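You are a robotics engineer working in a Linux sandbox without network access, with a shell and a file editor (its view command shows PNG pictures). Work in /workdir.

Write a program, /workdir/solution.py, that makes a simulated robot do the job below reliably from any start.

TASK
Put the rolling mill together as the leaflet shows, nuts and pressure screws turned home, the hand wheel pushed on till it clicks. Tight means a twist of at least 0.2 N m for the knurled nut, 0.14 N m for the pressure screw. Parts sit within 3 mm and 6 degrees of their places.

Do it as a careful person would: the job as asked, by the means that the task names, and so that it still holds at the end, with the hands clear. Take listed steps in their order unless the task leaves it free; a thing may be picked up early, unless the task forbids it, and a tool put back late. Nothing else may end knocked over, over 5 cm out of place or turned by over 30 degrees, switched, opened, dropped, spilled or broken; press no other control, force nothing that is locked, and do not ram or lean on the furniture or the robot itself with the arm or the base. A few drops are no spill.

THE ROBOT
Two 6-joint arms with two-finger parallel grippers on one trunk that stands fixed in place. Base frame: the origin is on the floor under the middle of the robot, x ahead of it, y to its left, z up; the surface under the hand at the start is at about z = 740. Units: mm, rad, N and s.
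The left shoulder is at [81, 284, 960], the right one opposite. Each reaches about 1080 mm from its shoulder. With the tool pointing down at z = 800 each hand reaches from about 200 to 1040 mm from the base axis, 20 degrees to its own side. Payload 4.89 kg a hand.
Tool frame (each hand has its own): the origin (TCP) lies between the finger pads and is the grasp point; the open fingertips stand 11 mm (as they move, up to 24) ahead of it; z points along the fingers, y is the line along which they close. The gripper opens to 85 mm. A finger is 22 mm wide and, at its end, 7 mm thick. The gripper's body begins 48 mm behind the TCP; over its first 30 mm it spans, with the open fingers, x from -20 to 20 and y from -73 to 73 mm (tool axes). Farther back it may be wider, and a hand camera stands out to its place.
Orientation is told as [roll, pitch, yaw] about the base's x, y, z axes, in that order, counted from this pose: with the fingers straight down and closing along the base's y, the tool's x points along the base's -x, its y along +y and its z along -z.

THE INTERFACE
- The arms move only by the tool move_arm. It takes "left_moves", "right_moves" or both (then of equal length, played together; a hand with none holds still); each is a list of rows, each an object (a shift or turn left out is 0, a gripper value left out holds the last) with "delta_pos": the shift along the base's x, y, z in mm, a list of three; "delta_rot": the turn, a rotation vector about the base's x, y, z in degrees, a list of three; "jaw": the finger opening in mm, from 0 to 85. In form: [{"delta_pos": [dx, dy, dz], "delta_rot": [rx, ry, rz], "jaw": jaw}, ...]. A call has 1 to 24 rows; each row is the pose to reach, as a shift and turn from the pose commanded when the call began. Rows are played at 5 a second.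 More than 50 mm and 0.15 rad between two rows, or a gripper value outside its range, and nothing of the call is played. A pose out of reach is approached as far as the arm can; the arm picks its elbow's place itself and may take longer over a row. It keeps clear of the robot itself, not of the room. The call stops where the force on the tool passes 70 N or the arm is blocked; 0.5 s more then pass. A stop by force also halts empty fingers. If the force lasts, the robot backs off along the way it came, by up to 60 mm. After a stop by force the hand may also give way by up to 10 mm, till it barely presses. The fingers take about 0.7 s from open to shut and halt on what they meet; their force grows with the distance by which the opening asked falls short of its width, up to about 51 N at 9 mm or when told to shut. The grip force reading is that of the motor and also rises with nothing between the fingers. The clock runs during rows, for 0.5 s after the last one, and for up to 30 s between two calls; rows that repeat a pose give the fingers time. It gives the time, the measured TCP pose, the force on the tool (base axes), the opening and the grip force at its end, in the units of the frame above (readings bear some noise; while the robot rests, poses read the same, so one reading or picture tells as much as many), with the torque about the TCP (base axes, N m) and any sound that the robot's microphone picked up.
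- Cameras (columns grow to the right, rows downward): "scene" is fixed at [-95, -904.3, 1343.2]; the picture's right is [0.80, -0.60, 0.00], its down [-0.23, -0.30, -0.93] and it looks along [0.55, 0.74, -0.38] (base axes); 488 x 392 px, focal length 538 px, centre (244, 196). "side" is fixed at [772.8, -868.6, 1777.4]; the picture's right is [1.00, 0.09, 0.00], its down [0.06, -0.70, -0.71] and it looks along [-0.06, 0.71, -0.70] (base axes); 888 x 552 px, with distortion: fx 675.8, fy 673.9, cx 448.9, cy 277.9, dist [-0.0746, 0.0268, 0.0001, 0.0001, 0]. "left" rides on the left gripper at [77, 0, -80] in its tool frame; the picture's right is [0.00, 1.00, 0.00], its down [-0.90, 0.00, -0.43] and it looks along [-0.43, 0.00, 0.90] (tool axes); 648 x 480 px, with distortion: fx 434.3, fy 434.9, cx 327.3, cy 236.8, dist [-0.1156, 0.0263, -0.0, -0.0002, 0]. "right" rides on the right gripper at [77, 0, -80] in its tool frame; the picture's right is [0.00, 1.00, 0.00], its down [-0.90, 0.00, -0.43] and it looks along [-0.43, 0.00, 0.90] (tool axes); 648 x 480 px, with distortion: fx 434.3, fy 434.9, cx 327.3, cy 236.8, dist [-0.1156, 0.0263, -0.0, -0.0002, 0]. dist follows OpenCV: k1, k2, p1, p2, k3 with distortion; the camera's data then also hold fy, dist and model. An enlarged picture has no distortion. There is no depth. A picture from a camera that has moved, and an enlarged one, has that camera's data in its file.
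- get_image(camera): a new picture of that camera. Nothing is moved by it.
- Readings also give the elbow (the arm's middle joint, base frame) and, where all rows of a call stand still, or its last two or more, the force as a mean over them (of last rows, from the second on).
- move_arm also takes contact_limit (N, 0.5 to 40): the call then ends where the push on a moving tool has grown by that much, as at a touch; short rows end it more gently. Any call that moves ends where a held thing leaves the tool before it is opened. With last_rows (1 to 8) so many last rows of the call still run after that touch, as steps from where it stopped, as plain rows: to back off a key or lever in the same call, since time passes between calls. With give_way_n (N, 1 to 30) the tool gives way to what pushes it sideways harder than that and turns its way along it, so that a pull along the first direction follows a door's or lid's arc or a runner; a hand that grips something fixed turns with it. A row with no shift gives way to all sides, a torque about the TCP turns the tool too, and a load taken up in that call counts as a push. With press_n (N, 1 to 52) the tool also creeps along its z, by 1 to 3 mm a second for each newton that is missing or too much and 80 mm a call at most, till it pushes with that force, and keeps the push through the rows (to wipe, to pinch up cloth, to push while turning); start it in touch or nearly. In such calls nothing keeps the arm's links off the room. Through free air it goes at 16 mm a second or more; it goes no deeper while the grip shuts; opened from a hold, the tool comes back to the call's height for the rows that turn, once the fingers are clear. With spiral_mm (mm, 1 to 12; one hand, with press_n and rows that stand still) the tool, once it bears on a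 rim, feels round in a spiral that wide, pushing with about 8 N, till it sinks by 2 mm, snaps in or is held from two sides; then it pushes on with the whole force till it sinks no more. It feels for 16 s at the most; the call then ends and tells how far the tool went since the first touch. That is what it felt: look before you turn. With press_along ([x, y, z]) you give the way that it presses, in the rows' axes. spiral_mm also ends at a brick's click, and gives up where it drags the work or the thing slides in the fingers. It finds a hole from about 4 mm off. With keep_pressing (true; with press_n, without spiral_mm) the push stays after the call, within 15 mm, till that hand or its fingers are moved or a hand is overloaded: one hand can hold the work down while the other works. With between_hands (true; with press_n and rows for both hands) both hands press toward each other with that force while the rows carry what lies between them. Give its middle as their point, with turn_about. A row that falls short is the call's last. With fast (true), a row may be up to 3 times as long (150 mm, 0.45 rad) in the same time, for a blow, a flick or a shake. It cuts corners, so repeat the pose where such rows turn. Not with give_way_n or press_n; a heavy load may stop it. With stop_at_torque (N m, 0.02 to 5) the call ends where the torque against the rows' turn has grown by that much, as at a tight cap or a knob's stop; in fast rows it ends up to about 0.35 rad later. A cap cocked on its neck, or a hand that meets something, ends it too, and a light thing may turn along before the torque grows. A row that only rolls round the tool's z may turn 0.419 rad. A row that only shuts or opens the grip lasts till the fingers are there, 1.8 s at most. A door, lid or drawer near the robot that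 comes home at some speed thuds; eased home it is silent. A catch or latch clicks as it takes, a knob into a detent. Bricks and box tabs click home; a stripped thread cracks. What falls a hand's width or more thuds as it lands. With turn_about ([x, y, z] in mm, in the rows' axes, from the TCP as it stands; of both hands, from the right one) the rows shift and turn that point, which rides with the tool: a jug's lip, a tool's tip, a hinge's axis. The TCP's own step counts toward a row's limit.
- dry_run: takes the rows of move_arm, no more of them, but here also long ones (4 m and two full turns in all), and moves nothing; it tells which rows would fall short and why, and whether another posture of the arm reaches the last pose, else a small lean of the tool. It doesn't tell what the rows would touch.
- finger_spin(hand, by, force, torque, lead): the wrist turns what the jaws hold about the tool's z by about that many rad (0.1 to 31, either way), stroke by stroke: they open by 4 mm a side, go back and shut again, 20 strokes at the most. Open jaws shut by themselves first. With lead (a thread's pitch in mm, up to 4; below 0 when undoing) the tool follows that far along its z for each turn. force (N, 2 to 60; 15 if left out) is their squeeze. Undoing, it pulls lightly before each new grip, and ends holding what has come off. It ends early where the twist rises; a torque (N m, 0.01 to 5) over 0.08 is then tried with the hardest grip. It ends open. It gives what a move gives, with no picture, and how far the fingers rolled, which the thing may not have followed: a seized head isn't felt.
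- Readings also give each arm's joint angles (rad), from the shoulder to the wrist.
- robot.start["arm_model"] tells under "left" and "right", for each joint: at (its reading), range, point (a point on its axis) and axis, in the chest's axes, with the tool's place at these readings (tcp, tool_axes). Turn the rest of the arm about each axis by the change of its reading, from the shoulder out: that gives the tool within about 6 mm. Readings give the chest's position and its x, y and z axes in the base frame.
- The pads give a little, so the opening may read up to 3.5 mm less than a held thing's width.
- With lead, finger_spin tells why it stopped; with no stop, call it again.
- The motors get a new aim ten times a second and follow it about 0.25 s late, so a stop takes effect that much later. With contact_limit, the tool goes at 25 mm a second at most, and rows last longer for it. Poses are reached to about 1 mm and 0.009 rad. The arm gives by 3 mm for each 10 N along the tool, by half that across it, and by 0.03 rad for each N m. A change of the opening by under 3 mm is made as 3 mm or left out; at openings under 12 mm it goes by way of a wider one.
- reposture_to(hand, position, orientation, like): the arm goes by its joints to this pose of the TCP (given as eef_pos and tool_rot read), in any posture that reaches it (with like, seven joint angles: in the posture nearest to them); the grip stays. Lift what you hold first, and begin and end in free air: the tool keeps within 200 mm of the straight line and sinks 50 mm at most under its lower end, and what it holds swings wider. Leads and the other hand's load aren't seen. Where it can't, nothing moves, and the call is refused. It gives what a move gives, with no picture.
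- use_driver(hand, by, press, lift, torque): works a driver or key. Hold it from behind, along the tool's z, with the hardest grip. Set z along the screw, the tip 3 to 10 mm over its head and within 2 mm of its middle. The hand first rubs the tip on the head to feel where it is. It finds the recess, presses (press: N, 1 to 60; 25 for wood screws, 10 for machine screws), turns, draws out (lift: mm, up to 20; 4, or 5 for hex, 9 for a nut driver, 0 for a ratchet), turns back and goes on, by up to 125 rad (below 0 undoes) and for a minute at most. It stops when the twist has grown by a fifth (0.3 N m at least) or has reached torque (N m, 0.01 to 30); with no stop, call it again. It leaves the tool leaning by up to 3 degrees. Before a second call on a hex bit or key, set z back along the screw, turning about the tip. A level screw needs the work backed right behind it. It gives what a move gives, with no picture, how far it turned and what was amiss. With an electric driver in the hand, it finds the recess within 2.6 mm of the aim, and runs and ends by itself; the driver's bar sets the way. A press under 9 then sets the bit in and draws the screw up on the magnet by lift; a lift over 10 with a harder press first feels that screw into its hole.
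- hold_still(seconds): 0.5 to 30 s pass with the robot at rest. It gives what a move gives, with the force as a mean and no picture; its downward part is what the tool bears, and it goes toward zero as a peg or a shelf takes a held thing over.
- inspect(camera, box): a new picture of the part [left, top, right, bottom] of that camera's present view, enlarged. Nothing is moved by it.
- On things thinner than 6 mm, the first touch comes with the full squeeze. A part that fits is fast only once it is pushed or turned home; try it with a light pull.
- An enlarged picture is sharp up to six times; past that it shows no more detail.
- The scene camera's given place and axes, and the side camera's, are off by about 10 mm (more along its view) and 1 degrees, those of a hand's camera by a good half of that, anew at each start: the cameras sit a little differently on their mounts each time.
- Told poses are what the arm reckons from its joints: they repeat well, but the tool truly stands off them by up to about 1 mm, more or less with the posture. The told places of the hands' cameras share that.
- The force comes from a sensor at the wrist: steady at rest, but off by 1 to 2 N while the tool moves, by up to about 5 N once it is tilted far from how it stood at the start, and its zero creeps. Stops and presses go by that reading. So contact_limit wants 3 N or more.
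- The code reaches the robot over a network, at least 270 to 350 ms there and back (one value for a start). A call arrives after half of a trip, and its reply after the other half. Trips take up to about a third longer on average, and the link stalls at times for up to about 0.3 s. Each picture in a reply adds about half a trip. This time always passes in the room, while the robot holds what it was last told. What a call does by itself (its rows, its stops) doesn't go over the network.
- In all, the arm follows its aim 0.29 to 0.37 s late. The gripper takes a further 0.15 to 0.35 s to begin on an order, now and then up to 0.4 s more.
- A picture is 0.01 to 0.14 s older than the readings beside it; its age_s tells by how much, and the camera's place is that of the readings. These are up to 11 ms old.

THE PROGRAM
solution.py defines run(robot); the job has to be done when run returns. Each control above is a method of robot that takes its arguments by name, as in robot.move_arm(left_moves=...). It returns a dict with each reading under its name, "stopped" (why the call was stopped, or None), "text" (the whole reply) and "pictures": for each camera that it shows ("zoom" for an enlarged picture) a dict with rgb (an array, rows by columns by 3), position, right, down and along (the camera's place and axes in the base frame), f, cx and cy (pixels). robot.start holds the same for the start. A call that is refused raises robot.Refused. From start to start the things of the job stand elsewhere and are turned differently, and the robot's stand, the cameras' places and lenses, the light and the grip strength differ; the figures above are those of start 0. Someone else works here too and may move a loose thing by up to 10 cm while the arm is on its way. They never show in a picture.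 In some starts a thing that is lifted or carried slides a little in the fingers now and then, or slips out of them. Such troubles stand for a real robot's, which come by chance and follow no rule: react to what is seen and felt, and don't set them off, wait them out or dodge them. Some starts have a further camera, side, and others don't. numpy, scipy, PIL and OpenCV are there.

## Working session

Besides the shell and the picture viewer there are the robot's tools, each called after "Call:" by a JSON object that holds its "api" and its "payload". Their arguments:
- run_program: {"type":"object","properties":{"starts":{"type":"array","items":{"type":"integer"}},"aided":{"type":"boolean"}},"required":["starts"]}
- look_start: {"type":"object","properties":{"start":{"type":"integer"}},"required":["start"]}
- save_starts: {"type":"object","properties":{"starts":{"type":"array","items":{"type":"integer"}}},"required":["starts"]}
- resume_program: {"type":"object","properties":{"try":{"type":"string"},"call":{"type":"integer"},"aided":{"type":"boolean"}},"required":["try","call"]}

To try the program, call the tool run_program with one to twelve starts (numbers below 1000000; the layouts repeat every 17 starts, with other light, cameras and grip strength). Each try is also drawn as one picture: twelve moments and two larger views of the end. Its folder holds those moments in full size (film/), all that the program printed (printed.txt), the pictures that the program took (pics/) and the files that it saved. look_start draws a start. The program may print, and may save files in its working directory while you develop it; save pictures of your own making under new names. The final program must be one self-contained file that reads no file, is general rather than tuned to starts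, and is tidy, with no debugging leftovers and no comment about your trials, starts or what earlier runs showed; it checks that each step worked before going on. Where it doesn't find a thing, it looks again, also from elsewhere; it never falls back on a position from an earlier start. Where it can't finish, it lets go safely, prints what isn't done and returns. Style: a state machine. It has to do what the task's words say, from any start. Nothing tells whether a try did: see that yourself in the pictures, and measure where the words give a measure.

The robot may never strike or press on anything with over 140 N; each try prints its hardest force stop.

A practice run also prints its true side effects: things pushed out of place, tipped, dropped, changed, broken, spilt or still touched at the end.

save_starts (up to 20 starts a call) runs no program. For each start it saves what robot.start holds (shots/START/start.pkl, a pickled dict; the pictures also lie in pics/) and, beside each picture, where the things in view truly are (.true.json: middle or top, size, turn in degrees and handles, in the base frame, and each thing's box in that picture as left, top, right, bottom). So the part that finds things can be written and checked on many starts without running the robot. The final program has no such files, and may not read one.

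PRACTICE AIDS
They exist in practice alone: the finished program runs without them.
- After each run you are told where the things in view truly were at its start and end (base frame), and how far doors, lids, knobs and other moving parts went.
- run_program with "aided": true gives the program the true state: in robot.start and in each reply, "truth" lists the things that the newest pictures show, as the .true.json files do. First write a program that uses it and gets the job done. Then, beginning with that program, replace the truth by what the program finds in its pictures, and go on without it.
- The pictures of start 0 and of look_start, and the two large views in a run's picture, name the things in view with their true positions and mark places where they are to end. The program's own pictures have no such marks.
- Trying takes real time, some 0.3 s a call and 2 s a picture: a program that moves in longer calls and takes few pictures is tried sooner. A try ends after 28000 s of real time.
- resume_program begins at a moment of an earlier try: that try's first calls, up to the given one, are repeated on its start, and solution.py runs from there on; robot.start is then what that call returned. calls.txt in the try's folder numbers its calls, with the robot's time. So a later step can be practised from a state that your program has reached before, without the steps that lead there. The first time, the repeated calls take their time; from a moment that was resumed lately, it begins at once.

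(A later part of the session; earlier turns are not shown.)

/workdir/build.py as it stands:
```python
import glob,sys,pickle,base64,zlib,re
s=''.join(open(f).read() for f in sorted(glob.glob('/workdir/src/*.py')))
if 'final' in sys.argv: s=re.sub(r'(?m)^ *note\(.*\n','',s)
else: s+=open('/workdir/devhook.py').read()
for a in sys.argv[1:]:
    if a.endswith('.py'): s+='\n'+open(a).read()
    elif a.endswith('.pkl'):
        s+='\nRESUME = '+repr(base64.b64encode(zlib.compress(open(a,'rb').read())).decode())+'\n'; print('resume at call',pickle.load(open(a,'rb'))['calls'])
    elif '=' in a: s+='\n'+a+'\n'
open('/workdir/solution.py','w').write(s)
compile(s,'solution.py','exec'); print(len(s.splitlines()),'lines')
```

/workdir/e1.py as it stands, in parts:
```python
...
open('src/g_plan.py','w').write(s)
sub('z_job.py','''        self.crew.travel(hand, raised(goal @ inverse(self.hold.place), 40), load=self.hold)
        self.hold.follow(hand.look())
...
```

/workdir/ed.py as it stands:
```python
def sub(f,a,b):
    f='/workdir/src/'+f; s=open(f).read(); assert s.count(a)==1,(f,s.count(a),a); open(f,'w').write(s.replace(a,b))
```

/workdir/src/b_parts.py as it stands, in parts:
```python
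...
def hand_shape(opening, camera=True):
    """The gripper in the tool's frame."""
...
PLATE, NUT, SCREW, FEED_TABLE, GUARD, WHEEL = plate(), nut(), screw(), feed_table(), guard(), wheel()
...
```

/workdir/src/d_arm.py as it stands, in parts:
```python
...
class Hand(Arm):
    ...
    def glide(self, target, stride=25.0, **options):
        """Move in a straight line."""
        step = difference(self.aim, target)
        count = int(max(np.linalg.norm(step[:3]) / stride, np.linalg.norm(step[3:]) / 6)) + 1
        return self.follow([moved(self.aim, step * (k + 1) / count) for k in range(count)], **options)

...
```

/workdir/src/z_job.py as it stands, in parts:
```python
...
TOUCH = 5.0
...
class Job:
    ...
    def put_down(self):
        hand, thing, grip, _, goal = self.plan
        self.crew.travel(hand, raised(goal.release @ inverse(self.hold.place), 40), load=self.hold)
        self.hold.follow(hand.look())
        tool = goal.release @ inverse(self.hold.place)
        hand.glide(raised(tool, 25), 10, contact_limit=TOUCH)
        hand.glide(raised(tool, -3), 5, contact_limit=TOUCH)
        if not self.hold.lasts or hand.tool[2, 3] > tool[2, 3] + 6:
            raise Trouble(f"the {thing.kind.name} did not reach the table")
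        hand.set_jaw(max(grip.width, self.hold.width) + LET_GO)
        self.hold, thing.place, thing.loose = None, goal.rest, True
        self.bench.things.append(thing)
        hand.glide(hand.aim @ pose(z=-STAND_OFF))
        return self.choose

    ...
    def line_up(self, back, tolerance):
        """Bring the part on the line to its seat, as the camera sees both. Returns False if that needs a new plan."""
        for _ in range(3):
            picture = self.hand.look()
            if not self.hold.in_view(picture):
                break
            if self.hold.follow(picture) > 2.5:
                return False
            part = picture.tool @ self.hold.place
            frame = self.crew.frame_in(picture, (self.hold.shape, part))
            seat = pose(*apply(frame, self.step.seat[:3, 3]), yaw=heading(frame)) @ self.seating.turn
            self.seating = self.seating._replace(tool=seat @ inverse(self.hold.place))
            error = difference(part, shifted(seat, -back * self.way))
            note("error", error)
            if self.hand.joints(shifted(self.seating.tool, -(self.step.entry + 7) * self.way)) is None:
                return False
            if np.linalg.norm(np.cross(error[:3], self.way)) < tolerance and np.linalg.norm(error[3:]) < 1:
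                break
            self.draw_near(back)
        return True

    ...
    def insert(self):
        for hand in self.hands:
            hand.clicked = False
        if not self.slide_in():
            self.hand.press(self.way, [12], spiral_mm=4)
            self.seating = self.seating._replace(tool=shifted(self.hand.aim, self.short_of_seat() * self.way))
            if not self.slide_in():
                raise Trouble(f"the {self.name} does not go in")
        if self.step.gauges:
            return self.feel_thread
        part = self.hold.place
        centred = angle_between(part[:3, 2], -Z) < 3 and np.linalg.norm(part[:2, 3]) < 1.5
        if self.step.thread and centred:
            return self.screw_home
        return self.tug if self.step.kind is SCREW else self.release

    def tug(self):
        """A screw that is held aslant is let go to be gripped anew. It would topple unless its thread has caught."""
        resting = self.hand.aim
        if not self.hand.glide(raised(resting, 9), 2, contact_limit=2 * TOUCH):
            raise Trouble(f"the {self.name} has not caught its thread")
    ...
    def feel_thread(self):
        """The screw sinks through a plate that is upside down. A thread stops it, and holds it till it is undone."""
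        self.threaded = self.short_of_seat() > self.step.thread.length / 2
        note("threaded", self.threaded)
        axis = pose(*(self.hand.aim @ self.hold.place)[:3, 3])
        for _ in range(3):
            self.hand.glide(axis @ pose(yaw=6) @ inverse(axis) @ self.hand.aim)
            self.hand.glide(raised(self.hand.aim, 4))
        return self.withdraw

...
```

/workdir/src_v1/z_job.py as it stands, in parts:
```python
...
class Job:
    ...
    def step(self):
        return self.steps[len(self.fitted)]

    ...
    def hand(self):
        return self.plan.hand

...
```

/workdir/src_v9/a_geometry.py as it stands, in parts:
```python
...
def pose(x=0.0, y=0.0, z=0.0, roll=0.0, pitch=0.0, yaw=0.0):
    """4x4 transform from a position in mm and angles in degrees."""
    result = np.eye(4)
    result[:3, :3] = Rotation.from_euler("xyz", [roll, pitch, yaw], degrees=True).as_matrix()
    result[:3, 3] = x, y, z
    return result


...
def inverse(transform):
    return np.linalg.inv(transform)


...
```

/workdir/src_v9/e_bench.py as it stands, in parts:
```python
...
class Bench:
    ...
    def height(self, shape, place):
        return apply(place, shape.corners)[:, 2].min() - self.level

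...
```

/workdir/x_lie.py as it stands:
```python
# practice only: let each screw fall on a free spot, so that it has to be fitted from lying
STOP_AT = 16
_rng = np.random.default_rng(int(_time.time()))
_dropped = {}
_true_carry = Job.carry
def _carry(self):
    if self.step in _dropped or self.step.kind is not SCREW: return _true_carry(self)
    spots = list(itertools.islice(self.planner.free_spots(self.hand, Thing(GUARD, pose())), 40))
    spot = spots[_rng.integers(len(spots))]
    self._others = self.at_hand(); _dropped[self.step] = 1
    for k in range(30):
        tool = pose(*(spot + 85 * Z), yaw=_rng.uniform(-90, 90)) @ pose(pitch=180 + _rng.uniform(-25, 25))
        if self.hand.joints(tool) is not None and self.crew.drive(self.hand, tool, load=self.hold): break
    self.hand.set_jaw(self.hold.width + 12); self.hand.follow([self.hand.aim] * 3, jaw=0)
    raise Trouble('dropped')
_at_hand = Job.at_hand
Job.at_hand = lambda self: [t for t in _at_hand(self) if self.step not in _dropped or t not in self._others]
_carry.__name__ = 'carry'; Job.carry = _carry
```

```bash
cd /workdir && cat src/b_parts.py | sed -n 1,346p
```

```text
# ---------------------------------------------------------------- the gripper


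def fingertip(opening):
    """How far the fingertips stand ahead of the TCP."""
    return np.sqrt(57.15 ** 2 - (opening / 2 - 5.5) ** 2) - 32.5


def pad_shape():
    """The pad of the finger on +y, with its inner face at y = 0 and its tip at z = 0."""
    arc = [(5 * np.cos(angle) - 5, 5 * np.sin(angle) + 6) for angle in np.linspace(0, np.pi / 2, 7)]
    outline = [(-37.5, -11)] + [(z, -x) for z, x in arc[::-1]] + arc + [(-37.5, 11)]
    return Shape([Prism(outline, 0, 6.55, 1)], [np.array([[(11, 1.55, -37.5), (11, 1.55, -5), X, X]])],
                 [box(-7.5, 7.5, 6.55, 12.5, -47.5, -7)], 0.7)


@functools.cache
def hand_shape(opening, camera=True):
    """The gripper in the tool's frame."""
    inner, tip = opening / 2, fingertip(opening)
    swing = np.radians(29) - np.arcsin((inner - 5.5) / 57.15)
    solids = [box(-15, 15, -24, 24, -70, -50), box(-15, 15, -42, 42, -100, -66), cylinder(39, -150, -94, count=12),
              box(-53, -28, -18, 18, -118, -80)]
    if camera:
        solids += [box(60, 99, -15, 15, -118, -80), box(35, 62, -7, 7, -128, -98)]
    for side in (1, -1):
        knuckle = (side * (30.6 + 32 * np.cos(swing)), 32 * np.sin(swing) - 83.5)
        pivot, heel = (side * (inner + 7.7), tip - 44.5), (side * (inner + 25.7), tip - 51)
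        solids += [bar((side * 13.2, -77.5), pivot, 6, 19.5), bar((side * 30.6, -83.5), knuckle, 8, 13.6),
                   bar(knuckle, heel, 6, 13.6), bar(pivot, heel, 6, 9),
                   box(-7.5, 7.5, side * (inner + 6), side * (inner + 13), tip - 45, tip - 7),
                   box(-11, 11, side * inner, side * (inner + 7), tip - 37.5, tip)]
    return Shape(solids, spacing=3)


PAD = pad_shape()
TOLD_MOUNT = pose(77, 0, -80, roll=-25.5, yaw=90)

# ---------------------------------------------------------------- the parts

GREEN, BLUE, RED, GOLD, GLARE, DARK, GREY = range(7)


@dataclass(eq=False)
class Grip:
    """A pose of the tool in a part's frame. Only a `firm` grip will do to fit the part.

    twins: the turns of the part at which the grip can be taken, where that is not at all of them.
    """
    tool: np.ndarray
    width: float
    cost: float
    firm: bool
    twins: list = None


def pinches(point, across, width, toward, tilts, depths=(4,), cost=0.0, firm=True, aside=0.0):
    """Grips that close along `across`, with the fingertips `depths` beyond a point and tilted about that line.

    aside: how far tilted fingers are drawn up along their tips, to pinch a low part with their corners.
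    """
    grips = []
    for tilt, depth, flip in itertools.product(tilts, depths, (1, -1)):
        tool = np.eye(4)
        tool[:3, 1], tool[:3, 2] = flip * across, twist(np.r_[0, 0, 0, tilt * across])[:3, :3] @ toward
        tool[:3, 0] = np.cross(tool[:3, 1], tool[:3, 2])
        tool[:3, 3] = point + tool[:3, :3] @ (-aside * np.sign(tool[:3, 0] @ toward), 0, depth - fingertip(width))
        grips.append(Grip(tool, width, cost + min(abs(tilt), 60) / 10 + 0.4 * (depths[0] - depth), firm))
    return grips


def turns(axis, step):
    return [twist(np.r_[0, 0, 0, angle * axis]) for angle in range(0, 360, step)]


@dataclass(eq=False)
class Kind:
    """What a sort of thing looks like, how it can lie and be held, and which turns leave it the same.

    downs: the directions in its own frame that can point down when it lies on the table.
    spin: the axis about which it looks the same at any angle.
    stand: its pose over the table when it stands in its holder.
    contents: for a holder, the parts that come in it, and where.
    rivals: turns that change it, but leave most of its edges where they were.
    hollow: its inside and outside are told apart by colour alone.
    pushes: poses of the fingertips just short of where they can push it into its seat.
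    """
    name: str
    shape: Shape
    colours: tuple
    downs: list = field(default_factory=lambda: [-Z])
    twins: list = field(default_factory=lambda: turns(Z, 180))
    spin: np.ndarray = None
    grips: list = ()
    stand: np.ndarray = None
    contents: list = ()
    rivals: list = ()
    hollow: bool = False
    pushes: list = ()

    def __post_init__(self):
        distinct = {}
        for grip in sorted(self.grips, key=lambda grip: grip.cost):
            distinct.setdefault(min(tuple(np.round(twin @ grip.tool, 2).flat) for twin in self.twins), grip)
        self.grips = list(distinct.values())
        top = np.array([0, 0, self.shape.high[2] + 3])
        if not self.pushes:
            self.pushes = pinches(top, Y, 13, -Z, (0,), (0,)) + pinches(top + 3 * Z, Y, 13, -Z, (20, -20), (0,))
        self.rests = [self.resting(down) for down in self.downs]

    @property
    def sure(self):
        """The score above which it is taken to be there. The round parts in the holders show few of their edges."""
        return 0.5 if self.stand is None else 0.37

    def resting(self, down):
        """Its pose over the table with a direction of its own pointing down."""
        rest = np.eye(4)
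        rest[:3, :3] = Rotation.align_vectors([-Z], [down])[0].as_matrix()
        middle = apply(rest, self.shape.centre)
        return shifted(rest, (-middle[0], -middle[1], -apply(rest, self.shape.corners)[:, 2].min()))

    def leanings(self):
        """Poses like the resting ones, spread over all the ways in which it can lean on something."""
        poses, taken = [], np.zeros((1, 3))
        for down in unit(np.vstack([self.downs, np.random.default_rng(0).normal(size=(3000, 3))])):
            if (taken @ down).max() < (0.97 if self.spin is None else 0.995):
                poses.append(self.resting(down))
                taken = np.vstack([taken, [twin[:3, :3] @ down for twin in self.twins]])
        return [rest for rest in poses if apply(rest, self.shape.centre)[2] < 45]


SLIGHT = (0, 5, -5, 10, -10, 15, -15, 20, -20, 30, -30, 40, -40)
STEEP = (37, -37, 45, -45, 53, -53, 60, -60)
AROUND = range(-165, 181, 15)
FLIPS = [pose(), pose(yaw=180), pose(roll=180), pose(pitch=180)]
# What turns a bridge plate upside down.
OVERTURN = pose(z=12, roll=180)


def flips(height):
    return [pose(z=height / 2) @ flip @ pose(z=-height / 2) for flip in FLIPS]


def frame_shape():
    solids = [box(-79, 79, -75.8, 107.7, 0, 12.6), box(-29, 29, 68.4, 72.4, 12.6, 23.5),
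              box(-29, 29, 99.3, 103.3, 12.6, 23.5)]
    bolts = []
    for a in (1, -1):
        solids += [box(-18.25, 18.25, a * 41.35, a * 62.65, 12.6, 41.7), box(a * 29, a * 33, 68.4, 103.3, 12.6, 23.5),
                   box(a * 52.7, a * 70.9, -16.9, 16.9, 12.6, 55.3), box(a * 57.5, a * 66.5, -10.7, 10.7, 55.3, 71.6)]
        for b in (1, -1):
            stud = (a * 35, b * 52)
            solids += [box(a * 18.25, a * 46.65, b * 41.35, b * 62.65, 12.6, 136.7),
                       cylinder(4, 136.7, 160.3, stud, count=12), cylinder(3, 160.3, 161.3, stud, count=12)]
            bolts.append(cylinder(9, 12.6, 20.2, (a * 67, b * 62), count=8))
    return Shape(solids, plain=bolts)


def bearing(name, height, groove_above, groove_below, pinch_height):
    xs = -9.45 * np.cos(np.linspace(0, np.pi, 9))
    groove = np.sqrt(np.maximum(9.45 ** 2 - xs ** 2, 0))
    top, bottom = height - groove_above * groove, groove_below * groove
    solids = [Prism([(bottom[i], xs[i]), (top[i], xs[i]), (top[i + 1], xs[i + 1]), (bottom[i + 1], xs[i + 1])],
                    -15, 15, 1) for i in range(8)]
    for a in (1, -1):
        solids += [box(a * 9.45, a * 17.5, -11.55, 11.55, 0, height),
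                   box(a * 9.45, a * 22.5, 11.55, 15, 0, height), box(a * 9.45, a * 22.5, -15, -11.55, 0, height)]
    middle = np.array([0, 0, height / 2])
    grips = pinches(pinch_height * Z, Y, 30, -Z, SLIGHT, (5, 3))
    grips += pinches(middle, Y, 30, -Z, AROUND, (6, 2, -2), 3, False)
    for side in (1, -1):
        grips += pinches(middle + 9 * side * Y, X, 45, -side * Y, range(-75, 76, 15), (8, 3, 0), 5, False)
    same_ends = groove_above == groove_below
    return Kind(name, Shape(solids, spacing=1.2), (GOLD, GLARE), [-Z, Y, X] + [Z] * (not same_ends),
                flips(height) if same_ends else turns(Z, 180), grips=grips, rivals=flips(height)[3:] * (not same_ends))


def roller(name, shaft_end, tip_end):
    sections = [(20, -36, 36), (9, shaft_end, 77), (21.3, 77, 91)] + [(6, tip_end, shaft_end)] * (tip_end < shaft_end)
    shape = Shape([cylinder(*section, axis=1) for section in sections], spacing=1.5)
    grips = pinches(4 * Y, X, 40, -Z, (0, 8, -8, 16, -16, 24, -24), (8,))
    grips += [grip for y in (4, 22, -22) for grip in pinches(y * Y, X, 40, -Z, SLIGHT, (7, 3), 5, y == 4)]
    grips += [grip for y in (50, 56) for grip in pinches(y * Y, X, 18, -Z, (0,), (12, 6), y / 3, False)]
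    return Kind(name, shape, (GREY, GLARE, DARK), twins=turns(Y, 10), spin=Y, grips=grips, stand=pose(z=27))


def plate():
    """Its two faces look alike, but its thread takes a screw from above only."""
    holes = [mark(circle(radius, (x, 0), 16), level, facing) for x, radius in ((-35, 4.75), (0, 5.5), (35, 4.75))
             for level, facing in ((12, 1), (0, -1))]
    grips = pinches(7 * Z, Y, 24, -Z, SLIGHT, (4.5, 3, 1, -1))
    grips += pinches(7 * Z, Y, 24, -Z, (40, -40, 45, -45, 50, -50), (-3, -5), 4, False)
    grips += [Grip(OVERTURN @ grip.tool, grip.width, grip.cost, False) for grip in grips]
    grips += pinches(6 * Z, Z, 12, -Y, (0, 20, -20), (2, -3), 4, False)
    return Kind("bridge plate", Shape([box(-48, 48, -12, 12, 0, 12)], holes, spacing=1.2), (BLUE,), [-Z, Y, X],
                grips=grips)


def nut():
    shape = Shape([cylinder(12.4, 4.5, 14), cylinder(11.7, 14, 14.8), cylinder(8.1, 0, 4.5)],
                  [mark(circle(4.35), 14.8), mark(circle(4.35), 0, -1)], spacing=1)
    grips = pinches(9 * Z, Y, 24.8, -Z, (0,), (5.5,))
    grips += pinches(9 * Z, Y, 24.8, -Z, [*SLIGHT[3:], *AROUND], (5, 2.5, 0), 12, False)
    grips += pinches(7.5 * Z, Y, 24.8, Z, STEEP, (3,), 12, False, 8)
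    return Kind("knurled nut", shape, (GOLD, GLARE), [-Z, Z, X], turns(Z, 15), Z, grips)


def screw():
    lobes = [cylinder(6.2, 37.5, 47.8, centre, count=12) for centre in circle(11.6, count=10)]
    shape = Shape([cylinder(4.55, 0, 37.5, count=16), cylinder(13, 37.5, 47.8, count=10), *lobes], spacing=1.2)
    grips = pinches(43.1 * Z, Y, 34, -Z, (0,), (7,))
    for grip in pinches(43.1 * Z, Y, 34, -Z, AROUND, (5, 2), 12, False):
        shank_hidden = angle_between(unit((grip.tool @ TOLD_MOUNT)[:3, 3] - 43.1 * Z), Z) < 22
        grips.append(replace(grip, cost=grip.cost + 6 * shank_hidden))
    grips += pinches(20.6 * Z, Y, 9, Z, STEEP, (6,), 16, False)
    return Kind("pressure screw", shape, (DARK, GREY), [Z, (1, 0, -0.345)], turns(Z, 36), grips=grips,
                stand=pose(z=3.4))


def feed_table():
    shape = Shape([box(-24, 24, -25.3, 25.3, 22.5, 25.3), box(-24, 24, 25.3, 28, 22.5, 32.3),
                   box(-24, 24, -28, -25.3, 22.5, 32.3), box(-12, 12, -17, 17, 0, 22.5)], spacing=1.2)
    grips = [grip for x in (0, 9, -9, 15, -15, 19, -19)
             for grip in pinches((x, 0, 27), Y, 56, -Z, (*SLIGHT, 8, -8, 12, -12), (9,), (x / 12) ** 2)]
    grips += pinches(25 * Z, Y, 56, -Z, AROUND, (6,), 4, False) + pinches(24 * Z, X, 48, -Z, AROUND, (8,), 5, False)
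    grips += pinches(9 * Z, Y, 34, Z, STEEP, (4,), 5, False) + pinches(9 * Z, X, 24, Z, STEEP, (2,), 6, False)
    return Kind("feed table", shape, (GREY, GLARE, DARK), [-Z, Z, (0, 1, -0.49), (1, 0, -0.53)], grips=grips)


def guard():
    shape = Shape([box(-27.8, 27.8, 9.9, 12.4, 0, 118), box(-25.3, 25.3, -12.4, 9.9, 115.5, 118),
                   box(-27.8, -25.3, -12.4, 9.9, 0, 118), box(25.3, 27.8, -12.4, 9.9, 0, 118)], spacing=1.5)
    grips = pinches((0, 2, 102), X, 55.6, -Z, (*SLIGHT, 50, -50, 60, -60), (8, 3))
    grips += pinches((0, 0, 102), Y, 24.8, -Z, AROUND, (8,), 6, False)
    grips += pinches((0, 0, 75), X, 55.6, -Z, AROUND, (6, 1), 4, False)
    return Kind("gear guard", shape, (GOLD, GLARE), [-Z, Y, -Y, X, -X, Z], [pose()], grips=grips,
                rivals=flips(118)[1:], hollow=True)


def wheel():
    outer, bevel, inner = (circle(radius, count=36) for radius in (47, 45, 39))
    solids = [cylinder(13, -5, 14, axis=1)]
    for i, j in zip(range(-1, 35), range(36)):
        solids += [Prism([inner[i], bevel[i], bevel[j], inner[j]], -7, 7, 1),
                   Prism([bevel[i], outer[i], outer[j], bevel[j]], -5, 5, 1)]
    bore = [mark(circle(6.25), 14, 1, 1), mark(circle(6.25), -5, -1, 1)]
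    grips = pinches(43 * Z, Y, 14, -Z, (0,), (14, 6)) + pinches(43 * Z, Y, 14, -Z, (20, -20), (8,), 3)
    for angle, side in itertools.product((45, 38, 52), (Y, -Y)):
        outward = pose(pitch=angle)[:3, 2]
        between_spokes = pinches(43 * outward, outward, 10, side, STEEP, (3,), 6, aside=7)
        grips += [replace(grip, twins=turns(Y, 90)) for grip in between_spokes]
    pushes = [Grip(pose(y=-15, roll=-90 - tilt) @ pose(0, 6, 5 - fingertip(13), yaw=yaw), 13, 0, False)
              for tilt in (45, 35, 55) for yaw in (-90, 90)]
    return Kind("hand wheel", Shape(solids, bore, spacing=1.5), (RED,), [-Y, Y, -Z], turns(Y, 10), Y, grips,
                stand=pose(z=52.2), pushes=pushes)


FRAME = Kind("frame", frame_shape(), (BLUE,), twins=[pose()])
SADDLE = bearing("saddle bearing", 20, True, False, 10)
DOUBLE = bearing("double bearing", 40.5, True, True, 28)
ARCH = bearing("arch bearing", 32, False, True, 26)
LONG_ROLLER = roller("long roller", -82, -99)
SHORT_ROLLER = roller("short roller", -70, -70)
PLATE, NUT, SCREW, FEED_TABLE, GUARD, WHEEL = plate(), nut(), screw(), feed_table(), guard(), wheel()
PARTS = [SADDLE, DOUBLE, ARCH, LONG_ROLLER, SHORT_ROLLER, PLATE, NUT, SCREW, FEED_TABLE, GUARD, WHEEL]

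RIBS = [box(x + a * 19, x + a * 23, -30, 30, 7, 12) for x in (43, -43) for a in (1, -1)]
HOLDERS = [
    Kind("roller cradle", Shape([box(-74.5, 74.5, -49.7, 49.7, 0, 7), *RIBS]), (GOLD, GREY, GLARE, DARK),
         twins=[pose()], contents=[(LONG_ROLLER, pose(-43, 0, 27)), (SHORT_ROLLER, pose(43, 0, 27))]),
    Kind("wheel stand", Shape([box(-45, 45, -30, 30, 0, 5), box(-40, 40, 8, 18, 5, 29), box(-40, 40, -18, -8, 5, 29)]),
         (GOLD, RED), twins=[pose()], contents=[(WHEEL, pose(z=52.2))]),
    Kind("screw block", Shape([box(-18, 18, -55, 55, 0, 20)]), (GOLD, DARK, GREY),
         contents=[(SCREW, pose(0, 36, 3.4)), (SCREW, pose(0, -36, 3.4))]),
]

LEAFLET = Kind("leaflet", Shape([Prism([(0, 0), (263, 154), (0, 195)], -212, 212, 1)], spacing=8),
               (BLUE, RED, GOLD, GLARE, DARK, GREY), twins=[pose()])

# What stands round the bench, in the frame's coordinates: the table top, two walls and a window sill.
GREEN_TOP = Shape([box(x, x + 106, y, y + 112, -1, 0) for x in range(-228, 408, 106) for y in range(-596, 524, 112)],
                  spacing=500)
TABLE = Shape([box(-250, 445, -1500, 550, -60, 0)], spacing=100)
ROOM = Shape([box(-1200, 600, 548, 700, -60, 1200), box(443, 600, -1500, 700, -60, 1200),
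              box(-1200, -395, 487, 560, 258, 294)], spacing=100)
# The wrist, with its housings, gives the sill a wider berth.
BERTH = Shape([box(-1200, -375, 445, 560, 240, 310)], spacing=100)
# The robot's own stand, in the base frame.
STAND = Shape([box(-200, 180, -600, 600, 0, 800)], spacing=100)

# ---------------------------------------------------------------- the leaflet

# `length` is how far before its seat a part stands on its thread.
Thread = namedtuple("Thread", "lead length torque")


@dataclass(eq=False)
class Step:
    """One part and its seat in the frame's coordinates.

    way: the direction in which it goes in; entry: how far before the seat it can first touch the mill;
    rim: how far before the seat it has to find its guide; slack: how far it may slide home by itself.
    gauges: for a screw that is only tried in its thread and taken out again, the step of the plate with that thread.
    """
    kind: Kind
    seat: np.ndarray
    entry: float
    rim: float
    slack: float = 0.0
    thread: Thread = None
    way: np.ndarray = field(default_factory=lambda: -Z)
    gauges: "Step" = None

    @property
    def clicks(self):
        return self.kind is WHEEL

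    @property
    def guided(self):
        """So near to its seat the part has surely found its guide."""
        return self.thread.length + 1.5 if self.thread else self.slack + 3.5

    def leaving(self, tool):
        """The pose to which the open hand draws back from the seat."""
        return raised(tool, self.entry + 10) if self.way[2] else tool @ pose(z=-50)


def leaflet():
    sides = (52, -52)
    return [
        *(Step(SADDLE, pose(0, y, 42), 120, 95, 14) for y in sides),
        Step(LONG_ROLLER, pose(z=62), 120, 20),
        *(Step(DOUBLE, pose(0, y, 62), 100, 75, 2) for y in sides),
        Step(SHORT_ROLLER, pose(z=102.6), 80, 20),
        *(Step(ARCH, pose(0, y, 102.8), 59, 35, 3) for y in sides),
        *(Step(PLATE, pose(0, y, 137), 25, 25) for y in sides),
        *(Step(NUT, pose(x, y, 149), 13, 13, thread=Thread(1.25, 8.8, 0.3)) for x in (35, -35) for y in sides),
        *(Step(SCREW, pose(0, y, 137.9), 30, 12, thread=Thread(1.25, 7.8, 0.21)) for y in sides),
        *(Step(FEED_TABLE, pose(x, 0, 56), 110, 16) for x in (62, -62)),
        Step(GUARD, pose(0, 85.8, 14), 175, 10),
        Step(WHEEL, pose(0, -96, 62), 18, 18, way=Y),
    ]
```

```bash
cd /workdir && sed -n 335,530p runs/057_start420/log.txt | cut -c1-210
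```

```text
  [p044 left]
held 0.43 [-1.08 -0.38 -0.04  0.01 -0.    1.05] [-0.83 -0.09  0.88  0.06 -0.58 -0.21]
  #478 t=1676 move l3  -> [600.2 349.9 816.8] F[ 0.9  0.3 -1.4] w34.8 g44.7 
== carry step 14 pressure screw cpu 34
  #479 t=1684 move l24  -> [584.7 100.7 971.6] F[ 2.2 -2.6 -2. ] w34.8 g44.7 
== align step 14 pressure screw cpu 37
  [p045 left]
hold 0.7 [ 1.48  0.07 -0.48 -0.1  -1.51  0.68]
error [ 1.04 -0.04  1.26 -0.44  1.52  0.41]
  #481 t=1686 move l1 contact=5.0 -> [587.6 100.9 971.8] F[ 2.  -2.3 -2.1] w34.8 g44.6 
  [p046 left]
hold 0.66 [ 0.21 -0.02 -0.33  0.03 -0.09 -0.  ]
error [-0.25  0.2   0.33  0.02  0.12 -0.09]
  #483 t=1688 move l3 contact=5.0 -> [587.6 101.  949.2] F[ 2.2 -2.5 -1.5] w34.8 g45.1 
  [p047 left]
hold 0.65 [-0.76  0.13  0.49  0.04 -1.25  0.26]
error [-0.83 -0.2  -0.54 -0.18  1.36  0.12]
  #485 t=1690 move l1 contact=5.0 -> [588.1 100.8 948.8] F[ 1.9 -2.2 -1.8] w34.8 g44.7 
  [p048 left]
hold 0.68 [-0.18  0.11  0.17  0.04 -0.26  0.2 ]
error [ 0.09  0.13  0.56  0.09 -0.1   0.15]
== insert step 14 pressure screw cpu 37
  #487 t=1693 move l4 contact=7.0 -> [587.8 100.9 942.8] F[ 2.1 -2.2 -2.3] w34.8 g45.0 STOP stopped in row 4 (left hand): the force on the tool changed by as much as was asked; the c
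short 10.55
  #488 t=1703 move l8 press_n=12 press_a=[ 0.  0. -1.] spiral_=4 -> [585.2 101.5 939.5] F[ 2.6 -2.7 -0.4] w34.8 g44.8 STOP stopped in row 8 (left hand): it sank and bears again, or is held from two sides; the c
     TEXT the left tool went since the first touch: [-2.0, 0.5, -1.4] | stopped in row 8 (left hand): it sank and bears again, or is held from two sides; the commanded pose is now the measured one torque [0.32,
  #489 t=1704 move l1  -> [585.4 101.4 939.5] F[ -0.1  -2.9 -14.6] w34.8 g44.4 
  #490 t=1706 move l2 contact=7.0 -> [585.2 101.4 939.4] F[ 1.4 -2.4 -3.3] w34.8 g44.8 STOP stopped in row 2 (left hand): the force on the tool changed by as much as was asked; the c
short 6.55
== tug step 14 pressure screw cpu 37
  #491 t=1708 move l5 contact=10.0 -> [585.3 101.4 939.5] F[ 0.8 -1.9 -4.2] w34.8 g44.9 STOP stopped in row 4 (left hand): the force on the tool changed by as much as was asked; the c
  #492 t=1709 move l1  -> [585.3 101.4 939.5] F[ 2.1 -2.6 -0.9] w34.8 g45.1 
== release step 14 pressure screw cpu 37
  #493 t=1711 move l1 [42] -> [585.2 101.4 939.4] F[ 2.4 -2.5 -0.9] w42.4 g0.1 
  #494 t=1712 move l2  -> [584.4 101.9 979.6] F[ 2.3 -2.4 -1.4] w42.8 g0.1 
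== verify step 14 pressure screw cpu 37
  #495 t=1714 move l6 [85] -> [ 535.   101.8 1013.5] F[ 0.8 -1.1 -0.3] w85.1 g0.2 
  [p049 left]
seat 0.64 7.73
  #497 t=1718 move l9 [85] -> [ 558.4  151.8 1013.8] F[ 1.  -0.5 -1.2] w85.1 g0.1 
  [p050 left]
seat 0.64 7.73
  #499 t=1724 move l16 [85] -> [ 568.9   63.8 1021.8] F[ 0.6 -0.1  0.8] w85.1 g0.0 
  [p051 left]
seat 0.64 7.73
== regrip step 14 pressure screw cpu 39
  #501 t=1728 move l13  -> [ 330.   399.1 1149.4] F[1.4 0.  0.2] w85.1 g0.1 
  #502 t=1734 move r24 [42] -> [ 639.    -5.2 1022. ] F[-0.2 -0.2  0.4] w41.6 g0.0 
  #503 t=1736 move r3 [42] -> [600.1 101.8 978.4] F[ 0.  -0.6 -1. ] w41.6 g0.1 
  [p052 right]
  #505 t=1739 move r4 contact=5.0 -> [599.3 101.8 944.8] F[-0.6 -0.4 -0.4] w41.6 g0.0 
== screw_home step 14 pressure screw cpu 39
  #506 t=1809 fing r0 by=31 force=20 torque=0.21 lead=1.25 -> [599.1 101.6 941.2] F[-0.3 -0.2 -0.1] w51.7 g0.1 
     TEXT fingers rolled: 20.246 | strokes: 7 torque [0.02, -0.04, 0.0]
  #507 t=1877 fing r0 by=31 force=20 torque=0.21 lead=1.25 -> [599.5 102.3 938.2] F[-1.   0.2 -0.4] w51.7 g0.1 
     TEXT fingers rolled: 15.708 | strokes: 6 torque [-0.01, -0.14, -0.01]
  #508 t=1902 fing r0 by=31 force=20 torque=0.21 lead=1.25 -> [599.6 101.6 938.1] F[-1.   0.1 -1. ] w51.7 g0.0 STOP the twist at the wrist rose to the torque asked for
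     TEXT fingers rolled: 1.396 | strokes: 3 | stopped: the twist at the wrist rose to the torque asked for torque [-0.02, -0.13, 0.02]
short 0.84
== release step 14 pressure screw cpu 39
  #509 t=1904 move r1 [42] -> [599.6 101.6 938.1] F[-0.7  0.2 -0.9] w41.6 g0.1 
  #510 t=1905 move r2  -> [599.7 101.3 978.3] F[-0.6  0.4 -1.2] w41.6 g0.1 
== verify step 14 pressure screw cpu 39
  #511 t=1908 move r7 [85] -> [ 534.7  101.1 1014.2] F[-0.5 -0.2 -0.5] w85.1 g0.1 
  [p053 right]
seat 0.72 -1.43
== choose step 15 pressure screw cpu 39
plan left pressure screw [705.4  253.33 767.21] tilt 0.01 skew 0 w 34 goal None
== approach step 15 pressure screw cpu 39
  #513 t=1914 move r22  -> [ 290.7 -559.5 1150.6] F[-0.8 -0.2 -0.5] w85.1 g0.1 
  #514 t=1919 move l15 [48] -> [705.8 252.7 862.9] F[ 0.4 -0.2  0. ] w48.5 g0.1 
  [p054 left]
seen 0.85 [-0.52  0.88 -0.05 -0.    0.    1.46]
== grasp step 15 pressure screw cpu 40
  #516 t=1923 move l7 contact=5.0 -> [705.5 253.6 803.3] F[ 0.8 -0.2  0.3] w48.5 g0.1 
  #517 t=1926 move l1 [0] -> [705.4 253.6 803.3] F[ 0.5 -0.4  0.7] w34.8 g44.9 
  [p055 left]
held 0.0 [0. 0. 0. 0. 0. 0.] [0. 0. 0. 0. 0. 0.]
  #519 t=1928 move l3  -> [705.8 253.6 843.3] F[ 0.6 -0.3 -1.5] w34.8 g45.2 
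== carry step 15 pressure screw cpu 40
  #520 t=1932 move l15  -> [529.9 379.5 825. ] F[ 0.5 -0.5  0.1] w34.8 g45.0 
  #521 t=1934 move l1 [47] -> [530.  379.5 825.1] F[ 0.7 -0.4  1.2] w46.7 g0.1 
  #522 t=1936 move l3 [0] -> [530.  379.6 825.1] F[ 0.7 -0.4  1. ] w0.0 g35.6 
!! Setback: dropped
== recover step 15 pressure screw cpu 40
== search step 15 pressure screw cpu 40
  #523 t=1940 move l12  -> [ 330.7  399.2 1149.9] F[ 1.2 -0.1 -0.6] w0.0 g36.8 
lacking ['pressure screw'] []
  #524 t=1944 move l7 [85] -> [458.4 379.4 976.3] F[ 0.8 -0.3  0.1] w85.1 g0.0 
  [p056 left]
lacking [] [[644.0, 260.0, 750.0]]
== second_look step 15 pressure screw cpu 43
  #526 t=1950 move l16 [85] -> [703.7 179.3 867.1] F[ 0.6 -0.4  0.9] w85.1 g0.0 
  [p057 left]
  #528 t=1954 move l11 [85] -> [637.6 198.1 918. ] F[ 1.2 -0.7  0.2] w85.1 g0.0 
  [p058 left]
  #530 t=1959 move l15 [85] -> [684.7 298.5 917.7] F[ 0.8 -0.3 -0.6] w85.1 g0.1 
  [p059 left]
== choose step 15 pressure screw cpu 51
plan left pressure screw [558.88 321.13 763.77] tilt 53.01 skew 0 w 9 goal [523.25 235.89 744.47]
== approach step 15 pressure screw cpu 53
  #532 t=1974 move l20 [23] -> [496.9 316.8 815. ] F[ 2.  -2.2 -0.9] w23.6 g0.1 
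  [p060 left]
seen 0.56 [ 0.73  1.06  0.38  0.03  0.   -2.82]
== grasp step 15 pressure screw cpu 53
  #534 t=1978 move l7 contact=5.0 -> [545.5 320.9 778.3] F[ 1.8 -2.3 -0.8] w23.6 g0.0 
  #535 t=1980 move l1 [0] -> [545.5 320.9 778.5] F[ 1.3 -2.3 -0.7] w10.1 g44.5 
  [p061 left]
held 0.67 [-0.83 -0.28  0.08 -0.    0.03  0.52] [-0.02 -0.21  0.26 -0.18  1.1   0.24]
  #537 t=1982 move l3  -> [545.3 321.1 818.7] F[ 1.9 -1.9 -2.4] w10.1 g44.7 
== put_down step 15 pressure screw cpu 53
  #538 t=1988 move l24  -> [562.4 290.3 834.3] F[ 2.3 -1.1 -2.3] w10.1 g44.6 
  #539 t=1991 move l8  -> [529.3 233.5 807.8] F[ 2.6 -1.7 -2. ] w10.1 g44.9 
  [p062 left]
hold 0.71 [-0.04  0.25 -0.08  0.03  0.75 -0.35]
  #541 t=1993 move l2 contact=5.0 -> [530.1 233.5 792.4] F[ 2.3 -1.8 -2.1] w10.1 g44.8 
  #542 t=1995 move l6 contact=5.0 -> [530.6 233.4 765.1] F[ 2.2 -1.7 -2.2] w10.1 g44.8 
  #543 t=1997 move l1 [22] -> [530.5 233.4 764.8] F[ 2.1 -1.7 -1. ] w22.4 g0.1 
  #544 t=1999 move l3  -> [485.6 245.2 802.4] F[ 2.6 -1.8 -1.8] w22.4 g0.0 
== choose step 15 pressure screw cpu 54
plan left pressure screw [545.07 230.04 752.27] tilt 10.97 skew 0 w 34 goal None
== approach step 15 pressure screw cpu 55
  #545 t=2005 move l24 [48] -> [584.9 226.  899.1] F[ 1.1  0.3 -0.3] w48.5 g0.0 
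  #546 t=2008 move l8 [48] -> [577.5 220.9 836. ] F[ 0.9 -0.1  1.1] w48.5 g0.1 
  [p063 left]
seen 0.48 [-0.56 -0.46  0.03 -0.   -0.    0.7 ]
== grasp step 15 pressure screw cpu 55
  #548 t=2012 move l7 contact=5.0 -> [565.7 223.5 776.8] F[0.7 0.  0.7] w48.5 g0.0 
  #549 t=2015 move l1 [0] -> [565.7 223.5 777.1] F[ 1.  -0.1  0.8] w34.8 g45.1 
  [p064 left]
held 0.52 [-0.62  0.34 -0.1   0.    0.   -0.85] [ 0.9   0.01 -0.88  0.01  2.65 -0.2 ]
  #551 t=2017 move l3  -> [566.2 223.4 817.4] F[ 0.7  0.2 -1. ] w34.8 g44.8 
== carry step 15 pressure screw cpu 55
  #552 t=2026 move l22  -> [587.4   6.7 971.3] F[ 2.6 -1.6 -3.2] w34.8 g45.1 
== align step 15 pressure screw cpu 58
  [p065 left]
hold 0.69 [-0.38 -0.1   2.22  0.02 -7.07 -0.08]
== withdraw step 15 pressure screw cpu 58
  #554 t=2028 move l1  -> [587.5   6.8 971.2] F[ 2.5 -1.5 -3.1] w34.8 g45.1 
== carry step 15 pressure screw cpu 58
  #555 t=2029 move l2  -> [591.   5. 973.] F[ 2.1 -1.3 -3.3] w34.8 g45.1 
== align step 15 pressure screw cpu 59
  [p066 left]
hold 0.7 [ 0.14 -0.04 -0.73  0.1  -1.44 -0.29]
error [ 0.26 -0.48 -0.07  1.22  1.26 -0.41]
  #557 t=2031 move l1 contact=5.0 -> [592.3   4.3 972.8] F[ 2.1 -1.1 -3.3] w34.8 g45.1 
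  [p067 left]
hold 0.68 [ 0.25 -0.16 -0.6   0.15 -0.61 -0.36]
error [ 0.63 -0.91  0.39  0.03 -0.02  0.19]
  #559 t=2034 move l3 contact=5.0 -> [592.9   3.9 949.8] F[ 2.3 -1.3 -2.9] w34.8 g44.6 
  [p068 left]
hold 0.63 [ 0.12  0.09 -0.31 -0.02 -0.37  0.2 ]
error [ 0.08 -0.67  0.04  0.05 -0.    0.17]
  #561 t=2036 move l1 contact=5.0 -> [592.5   2.9 949.9] F[ 2.3 -1.1 -2.8] w34.8 g45.0 
  [p069 left]
hold 0.66 [ 0.09  0.05 -0.13  0.03 -0.07  0.12]
error [ 0.55  0.22  0.42  0.06 -0.    0.2 ]
== insert step 15 pressure screw cpu 59
  #563 t=2038 move l4 contact=7.0 -> [592.6   3.1 941.6] F[ 2.4 -1.3 -3.5] w33.2 g44.8 STOP stopped in row 4 (left hand): the force on the tool changed by as much as was asked; the c
short 8.33
== tug step 15 pressure screw cpu 59
  #564 t=2041 move l5 contact=10.0 -> [592.8   3.4 951.1] F[ 2.3 -0.6 -3.7] w33.2 g44.8 
!! Setback: the pressure screw has not caught its thread
== recover step 15 pressure screw cpu 59
== withdraw step 15 pressure screw cpu 59
  #565 t=2042 move l3  -> [592.8   3.  973. ] F[ 2.3 -1.3 -3.6] w33.2 g44.3 
== carry step 15 pressure screw cpu 59
  #566 t=2044 move l1  -> [592.9   3.  973.5] F[ 2.4 -0.8 -3.6] w33.2 g44.9 
== align step 15 pressure screw cpu 60
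  [p070 left]
hold 0.73 [-3.69 -0.02 -4.89  0.04 -4.23  0.09]
== withdraw step 15 pressure screw cpu 60
  #568 t=2046 move l1  -> [592.7   3.  973.6] F[ 2.4 -1.  -3.4] w33.2 g44.6 
== put_back step 15 pressure screw cpu 60
== put_down step 15 pressure screw cpu 60
  #569 t=2054 move l22  -> [565.9 223.3 804.4] F[0.4 0.  0. ] w33.2 g44.6 
  [p071 left]
hold 0.63 [-0.14 -0.06  2.14  0.05 -3.06 -0.23]
  #571 t=2056 move l2 contact=5.0 -> [568.6 222.5 789.1] F[ 0.1 -0.1 -0.3] w33.2 g45.2 
  #572 t=2058 move l6 contact=5.0 -> [568.4 222.6 773. ] F[ 0.7 -0.4  0.9] w33.2 g45.3 STOP stopped in row 6 (left hand): the force on the tool changed by as much as was asked; the c
!! Setback: the pressure screw did not reach the table
== recover step 15 pressure screw cpu 63
== put_back step 15 pressure screw cpu 63
== put_down step 15 pressure screw cpu 63
  #573 t=2059 move l1  -> [567.8 223.  803.9] F[ 0.2 -0.4 -0.9] w33.2 g44.3 
  [p072 left]
hold 0.61 [-0.13 -0.04  0.19  0.16 -0.14 -0.17]
  #575 t=2062 move l2 contact=5.0 -> [568.1 222.8 789.3] F[ 0.5 -0.1  0.1] w33.2 g45.2 
  #576 t=2064 move l6 contact=5.0 -> [568.2 222.6 772.9] F[ 0.9 -0.4  2.4] w33.2 g44.5 STOP stopped in row 6 (left hand): the force on the tool changed by as much as was asked; the c
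!! Setback: the pressure screw did not reach the table
== recover step 15 pressure screw cpu 63
== put_back step 15 pressure screw cpu 63
== put_down step 15 pressure screw cpu 63
  #577 t=2065 move l1  -> [568.6 222.3 803.9] F[ 0.8 -0.3 -0.9] w33.2 g45.1 
  [p073 left]
hold 0.66 [-0.12 -0.03  0.03  0.14 -0.32 -0.13]
```

```bash
cd /workdir && cat ed.py && python3 - <<'E'
from ed import sub
sub('z_job.py','''        return self.tug if self.step.kind is SCREW else self.release

    def tug(self):
        """A screw that is held aslant is let go to be gripped anew. It would topple unless its thread has caught."""
        resting = self.hand.aim
''','''        return self.start_thread if self.step.kind is SCREW else self.release

    def turn_part(self, angle):
        axis = pose(*(self.hand.aim @ self.hold.place)[:3, 3])
        self.hand.glide(axis @ pose(yaw=angle) @ inverse(axis) @ self.hand.aim, contact_limit=2 * TOUCH)

    def start_thread(self):
        """A screw that is held aslant is let go to be gripped anew. It would topple unless its thread has caught."""
        self.turn_part(-12)
        resting = self.hand.aim
''')
sub('z_job.py','''        axis = pose(*(self.hand.aim @ self.hold.place)[:3, 3])
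        for _ in range(3):
            self.hand.glide(axis @ pose(yaw=6) @ inverse(axis) @ self.hand.aim)
''','''        for _ in range(3):
            self.turn_part(6)
''')
sub('z_job.py','''        if not self.hold.lasts or hand.tool[2, 3] > tool[2, 3] + 6:
''','''        tips = self.bench.height(hand_shape(round(self.hold.width)), hand.tool)
        if not self.hold.lasts or min(hand.tool[2, 3] - tool[2, 3], tips + 3) > 6:
''')
E
grep -n "def height" -A8 src/e_bench.py
```

```text
def sub(f,a,b):
    f='/workdir/src/'+f; s=open(f).read(); assert s.count(a)==1,(f,s.count(a),a); open(f,'w').write(s.replace(a,b))
59:    def height(self, shape, place):
60-        return apply(place, shape.corners)[:, 2].min() - self.level
61-
62-    def arm_room(self, hand, angles):
63-        """The gap round an arm's links. It also shrinks toward postures in which the arm has been blocked."""
64-        centres, radii = hand.bulk(tuple(angles))
65-
66-        def gap(shape, place, links, allowance=0):
67-            return shape.nearest(apply(inverse(place), centres[links]), radii[links] + allowance)
```

```bash
cd /workdir && python3 - <<'E'
from ed import sub
sub('z_job.py','''    def turn_part(self, angle):
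        axis = pose(*(self.hand.aim @ self.hold.place)[:3, 3])
        self.hand.glide(axis @ pose(yaw=angle) @ inverse(axis) @ self.hand.aim, contact_limit=2 * TOUCH)
''','''    def turn_part(self, angle, **options):
        axis = pose(*(self.hand.aim @ self.hold.place)[:3, 3])
        self.hand.glide(axis @ pose(yaw=angle) @ inverse(axis) @ self.hand.aim, **options)
''')
sub('z_job.py','''        self.turn_part(-12)
''','''        self.turn_part(-12, contact_limit=3 * TOUCH)
''')
E
python3 build.py runs/054_start420/state14_320.pkl x_lie.py
```

```text
resume at call 320
2614 lines
```

Call:
{"api": "resume_program", "payload": {"try": "054_start420", "call": 320}}

```text
start 420: the program ran to its end; ended at 2109 s after 182 calls; force stops 0; side effects: none; picture: runs/060_start420/film.png
truly, at the start (base frame, mm): saddle bearing middle [425.0, 221.0, 750.0], turned -122.0 degrees; saddle bearing middle [437.0, 316.0, 750.0], turned -65.0 degrees; double bearing middle [750.0, 194.0, 760.0], turned -55.0 degrees; double bearing middle [797.0, 368.0, 760.0], turned -99.0 degrees; arch bearing middle [519.0, 191.0, 756.0], turned -83.0 degrees; arch bearing middle [542.0, 276.0, 756.0], turned -120.0 degrees; long roller middle [607.0, -240.0, 768.0], turned 0.0 degrees; short roller middle [693.0, -224.0, 768.0], turned -180.0 degrees; bridge plate middle [601.0, 500.0, 746.0], turned 170.0 degrees; bridge plate middle [501.0, 411.0, 746.0], turned -112.0 degrees; feed table middle [447.0, -42.0, 756.0], turned 110.0 degrees; feed table middle [436.0, -438.0, 756.0], turned -153.0 degrees; gear guard middle [653.0, 261.0, 799.0], turned -172.0 degrees; knurled nut middle [720.0, 88.0, 747.0], turned 27.0 degrees; knurled nut middle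 [406.0, 115.0, 747.0], turned -24.0 degrees; knurled nut middle [498.0, -151.0, 747.0], turned 116.0 degrees
truly, at the end (base frame, mm): saddle bearing middle [600.0, -2.0, 792.0], turned -90.0 degrees; saddle bearing middle [600.0, 102.0, 792.0], turned -90.0 degrees; double bearing middle [600.0, -2.0, 822.0], turned -90.0 degrees; double bearing middle [600.0, 101.0, 822.0], turned -90.0 degrees; arch bearing middle [600.0, 101.0, 859.0], turned -90.0 degrees; arch bearing middle [600.0, -2.0, 859.0], turned -90.0 degrees; long roller middle [600.0, 45.0, 802.0], turned 0.0 degrees; short roller middle [600.0, 60.0, 843.0], turned -180.0 degrees; bridge plate middle [599.0, -2.0, 883.0], turned 90.0 degrees; bridge plate middle [600.0, 101.0, 883.0], turned -90.0 degrees; feed table middle [447.0, -42.0, 756.0], turned 110.0 degrees; feed table middle [436.0, -438.0, 756.0], turned -153.0 degrees; gear guard middle [653.0, 261.0, 799.0], turned -172.0 degrees; knurled nut middle [565.0, -2.0, 896.0], turned 8.0 degrees; knurled nut middle [635.0, 102.0, 896.0], turned -3.0 degrees; knurled nut middle [565.0, 102.0, 896.0], turned 152.0 degrees
Setback: dropped
Setback: dropped
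Setback: the pressure screw has not caught its thread
Setback: the pressure screw has not caught its thread
```

```bash
cd /workdir && grep -v "^  \[p\|^hold\|^error\|^lacking" runs/060_start420/log.txt | grep -A12 "== insert" | cut -c1-190
```

```text
== insert step 14 pressure screw cpu 12
  #374 t=1474 move l4 contact=7.0 -> [592.  101.1 944.1] F[ 2.  -0.9 -0.9] w34.8 g45.2 STOP stopped in row 4 (left hand): the force on the tool changed by as much as was asked; the c
short 7.25
== start_thread step 14 pressure screw cpu 12
  #375 t=1475 move l3 contact=15.0 -> [592.1 102.8 944.2] F[ 5.3 -3.  -2.5] w34.8 g45.0 
  #376 t=1477 move l5 contact=10.0 -> [592.1 102.7 944.2] F[ 1.4 -0.9 -1.5] w34.8 g44.6 STOP stopped in row 5 (left hand): the force on the tool changed by as much as was asked; the c
  #377 t=1478 move l1  -> [592.1 102.8 944.2] F[ 4.1 -2.9 -1. ] w34.8 g44.4 
== release step 14 pressure screw cpu 12
  #378 t=1480 move l1 [42] -> [591.3 103.2 944.2] F[ 1.8 -1.1 -0.7] w42.4 g0.0 
  #379 t=1481 move l2  -> [591.5 103.  984. ] F[ 1.4 -1.3 -1.1] w42.4 g0.0 
== verify step 14 pressure screw cpu 12
  #380 t=1483 move l4 [85] -> [ 534.3  102.3 1013.7] F[ 1.5 -0.5 -0.4] w85.1 g0.1 
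seat 0.67 7.62
--
== insert step 15 pressure screw cpu 38
  #447 t=1833 move l4 contact=7.0 -> [587.8   6.8 943.4] F[ 2.8 -1.7 -1.9] w34.8 g44.3 STOP stopped in row 4 (left hand): the force on the tool changed by as much as was asked; the c
short 12.18
  #448 t=1842 move l8 press_n=12 press_a=[ 0.  0. -1.] spiral_=4 -> [588.7   5.4 938.9] F[ 3.5 -1.3 -1.6] w34.8 g43.7 STOP stopped in row 8 (left hand): it sank and bears again, or is held f
     TEXT the left tool went since the first touch: [1.1, -1.6, -4.4] | stopped in row 8 (left hand): it sank and bears again, or is held from two sides; the commanded pose is now the measur
  #449 t=1844 move l1  -> [588.8   5.1 943.7] F[ 2.3 -1.9 -3.4] w34.8 g43.9 
  #450 t=1845 move l3 contact=7.0 -> [589.    4.9 939.1] F[ 2.8 -1.6 -2.1] w34.8 g44.1 STOP stopped in row 3 (left hand): the force on the tool changed by as much as was asked; the c
short 8.24
== start_thread step 15 pressure screw cpu 38
  #451 t=1847 move l3 contact=15.0 -> [590.7   7.4 939. ] F[ 1.9 -2.9 -2.6] w34.8 g44.2 
  #452 t=1849 move l5 contact=10.0 -> [591.    7.4 947.6] F[ 2.5 -1.2 -4.4] w34.8 g43.8 
!! Setback: the pressure screw has not caught its thread
== recover step 15 pressure screw cpu 38
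--
== insert step 15 pressure screw cpu 39
  #460 t=1860 move l4 contact=7.0 -> [588.3   6.9 943.9] F[ 2.5 -1.7 -2.4] w34.8 g43.8 STOP stopped in row 4 (left hand): the force on the tool changed by as much as was asked; the c
short 12.21
  #461 t=1869 move l8 press_n=12 press_a=[ 0.  0. -1.] spiral_=4 -> [589.2   4.8 939.2] F[ 3.  -1.7 -1.8] w34.8 g44.0 STOP stopped in row 8 (left hand): it sank and bears again, or is held f
     TEXT the left tool went since the first touch: [1.2, -2.2, -4.6] | stopped in row 8 (left hand): it sank and bears again, or is held from two sides; the commanded pose is now the measur
  #462 t=1870 move l1  -> [589.1   4.9 943.8] F[ 1.9 -2.  -3.6] w34.8 g43.4 
  #463 t=1872 move l3 contact=7.0 -> [589.1   4.6 939.2] F[ 2.3 -1.9 -2.2] w34.8 g44.1 STOP stopped in row 3 (left hand): the force on the tool changed by as much as was asked; the c
short 7.72
== start_thread step 15 pressure screw cpu 39
  #464 t=1874 move l2 contact=15.0 -> [591.1   7.2 939.2] F[ 1.5 -1.9 -2.9] w34.8 g43.7 
  #465 t=1876 move l5 contact=10.0 -> [591.1   7.1 947.9] F[ 2.2 -1.  -4.4] w34.8 g43.8 
!! Setback: the pressure screw has not caught its thread
== recover step 15 pressure screw cpu 39
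--
== insert step 15 pressure screw cpu 40
  #478 t=1891 move l4 contact=7.0 -> [588.6   5.8 944.1] F[ 3.1 -2.1 -0.9] w34.8 g44.0 STOP stopped in row 4 (left hand): the force on the tool changed by as much as was asked; the c
short 12.15
  #479 t=1901 move l8 press_n=12 press_a=[ 0.  0. -1.] spiral_=4 -> [589.8   4.3 939.5] F[ 2.5 -1.2 -2.1] w34.8 g43.5 STOP stopped in row 8 (left hand): it sank and bears again, or is held f
     TEXT the left tool went since the first touch: [1.6, -1.4, -4.5] | stopped in row 8 (left hand): it sank and bears again, or is held from two sides; the commanded pose is now the measur
  #480 t=1902 move l1  -> [589.9   4.2 944.9] F[ 1.8 -1.6 -3.7] w34.8 g43.9 
  #481 t=1904 move l3 contact=7.0 -> [589.9   4.3 939.5] F[ 2.8 -1.6 -2.1] w34.8 g43.8 STOP stopped in row 3 (left hand): the force on the tool changed by as much as was asked; the c
short 8.15
== start_thread step 15 pressure screw cpu 40
  #482 t=1906 move l3 contact=15.0 -> [591.7   6.3 939.2] F[ 1.6 -4.4 -3. ] w34.8 g43.8 
  #483 t=1907 move l5 contact=10.0 -> [591.7   6.2 939.3] F[ 1.4 -0.8 -5.8] w34.8 g43.3 STOP stopped in row 4 (left hand): the force on the tool changed by as much as was asked; the c
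  #484 t=1909 move l1  -> [591.8   6.2 939.3] F[ 0.8 -3.9 -3.8] w34.8 g43.3 
== release step 15 pressure screw cpu 40
```

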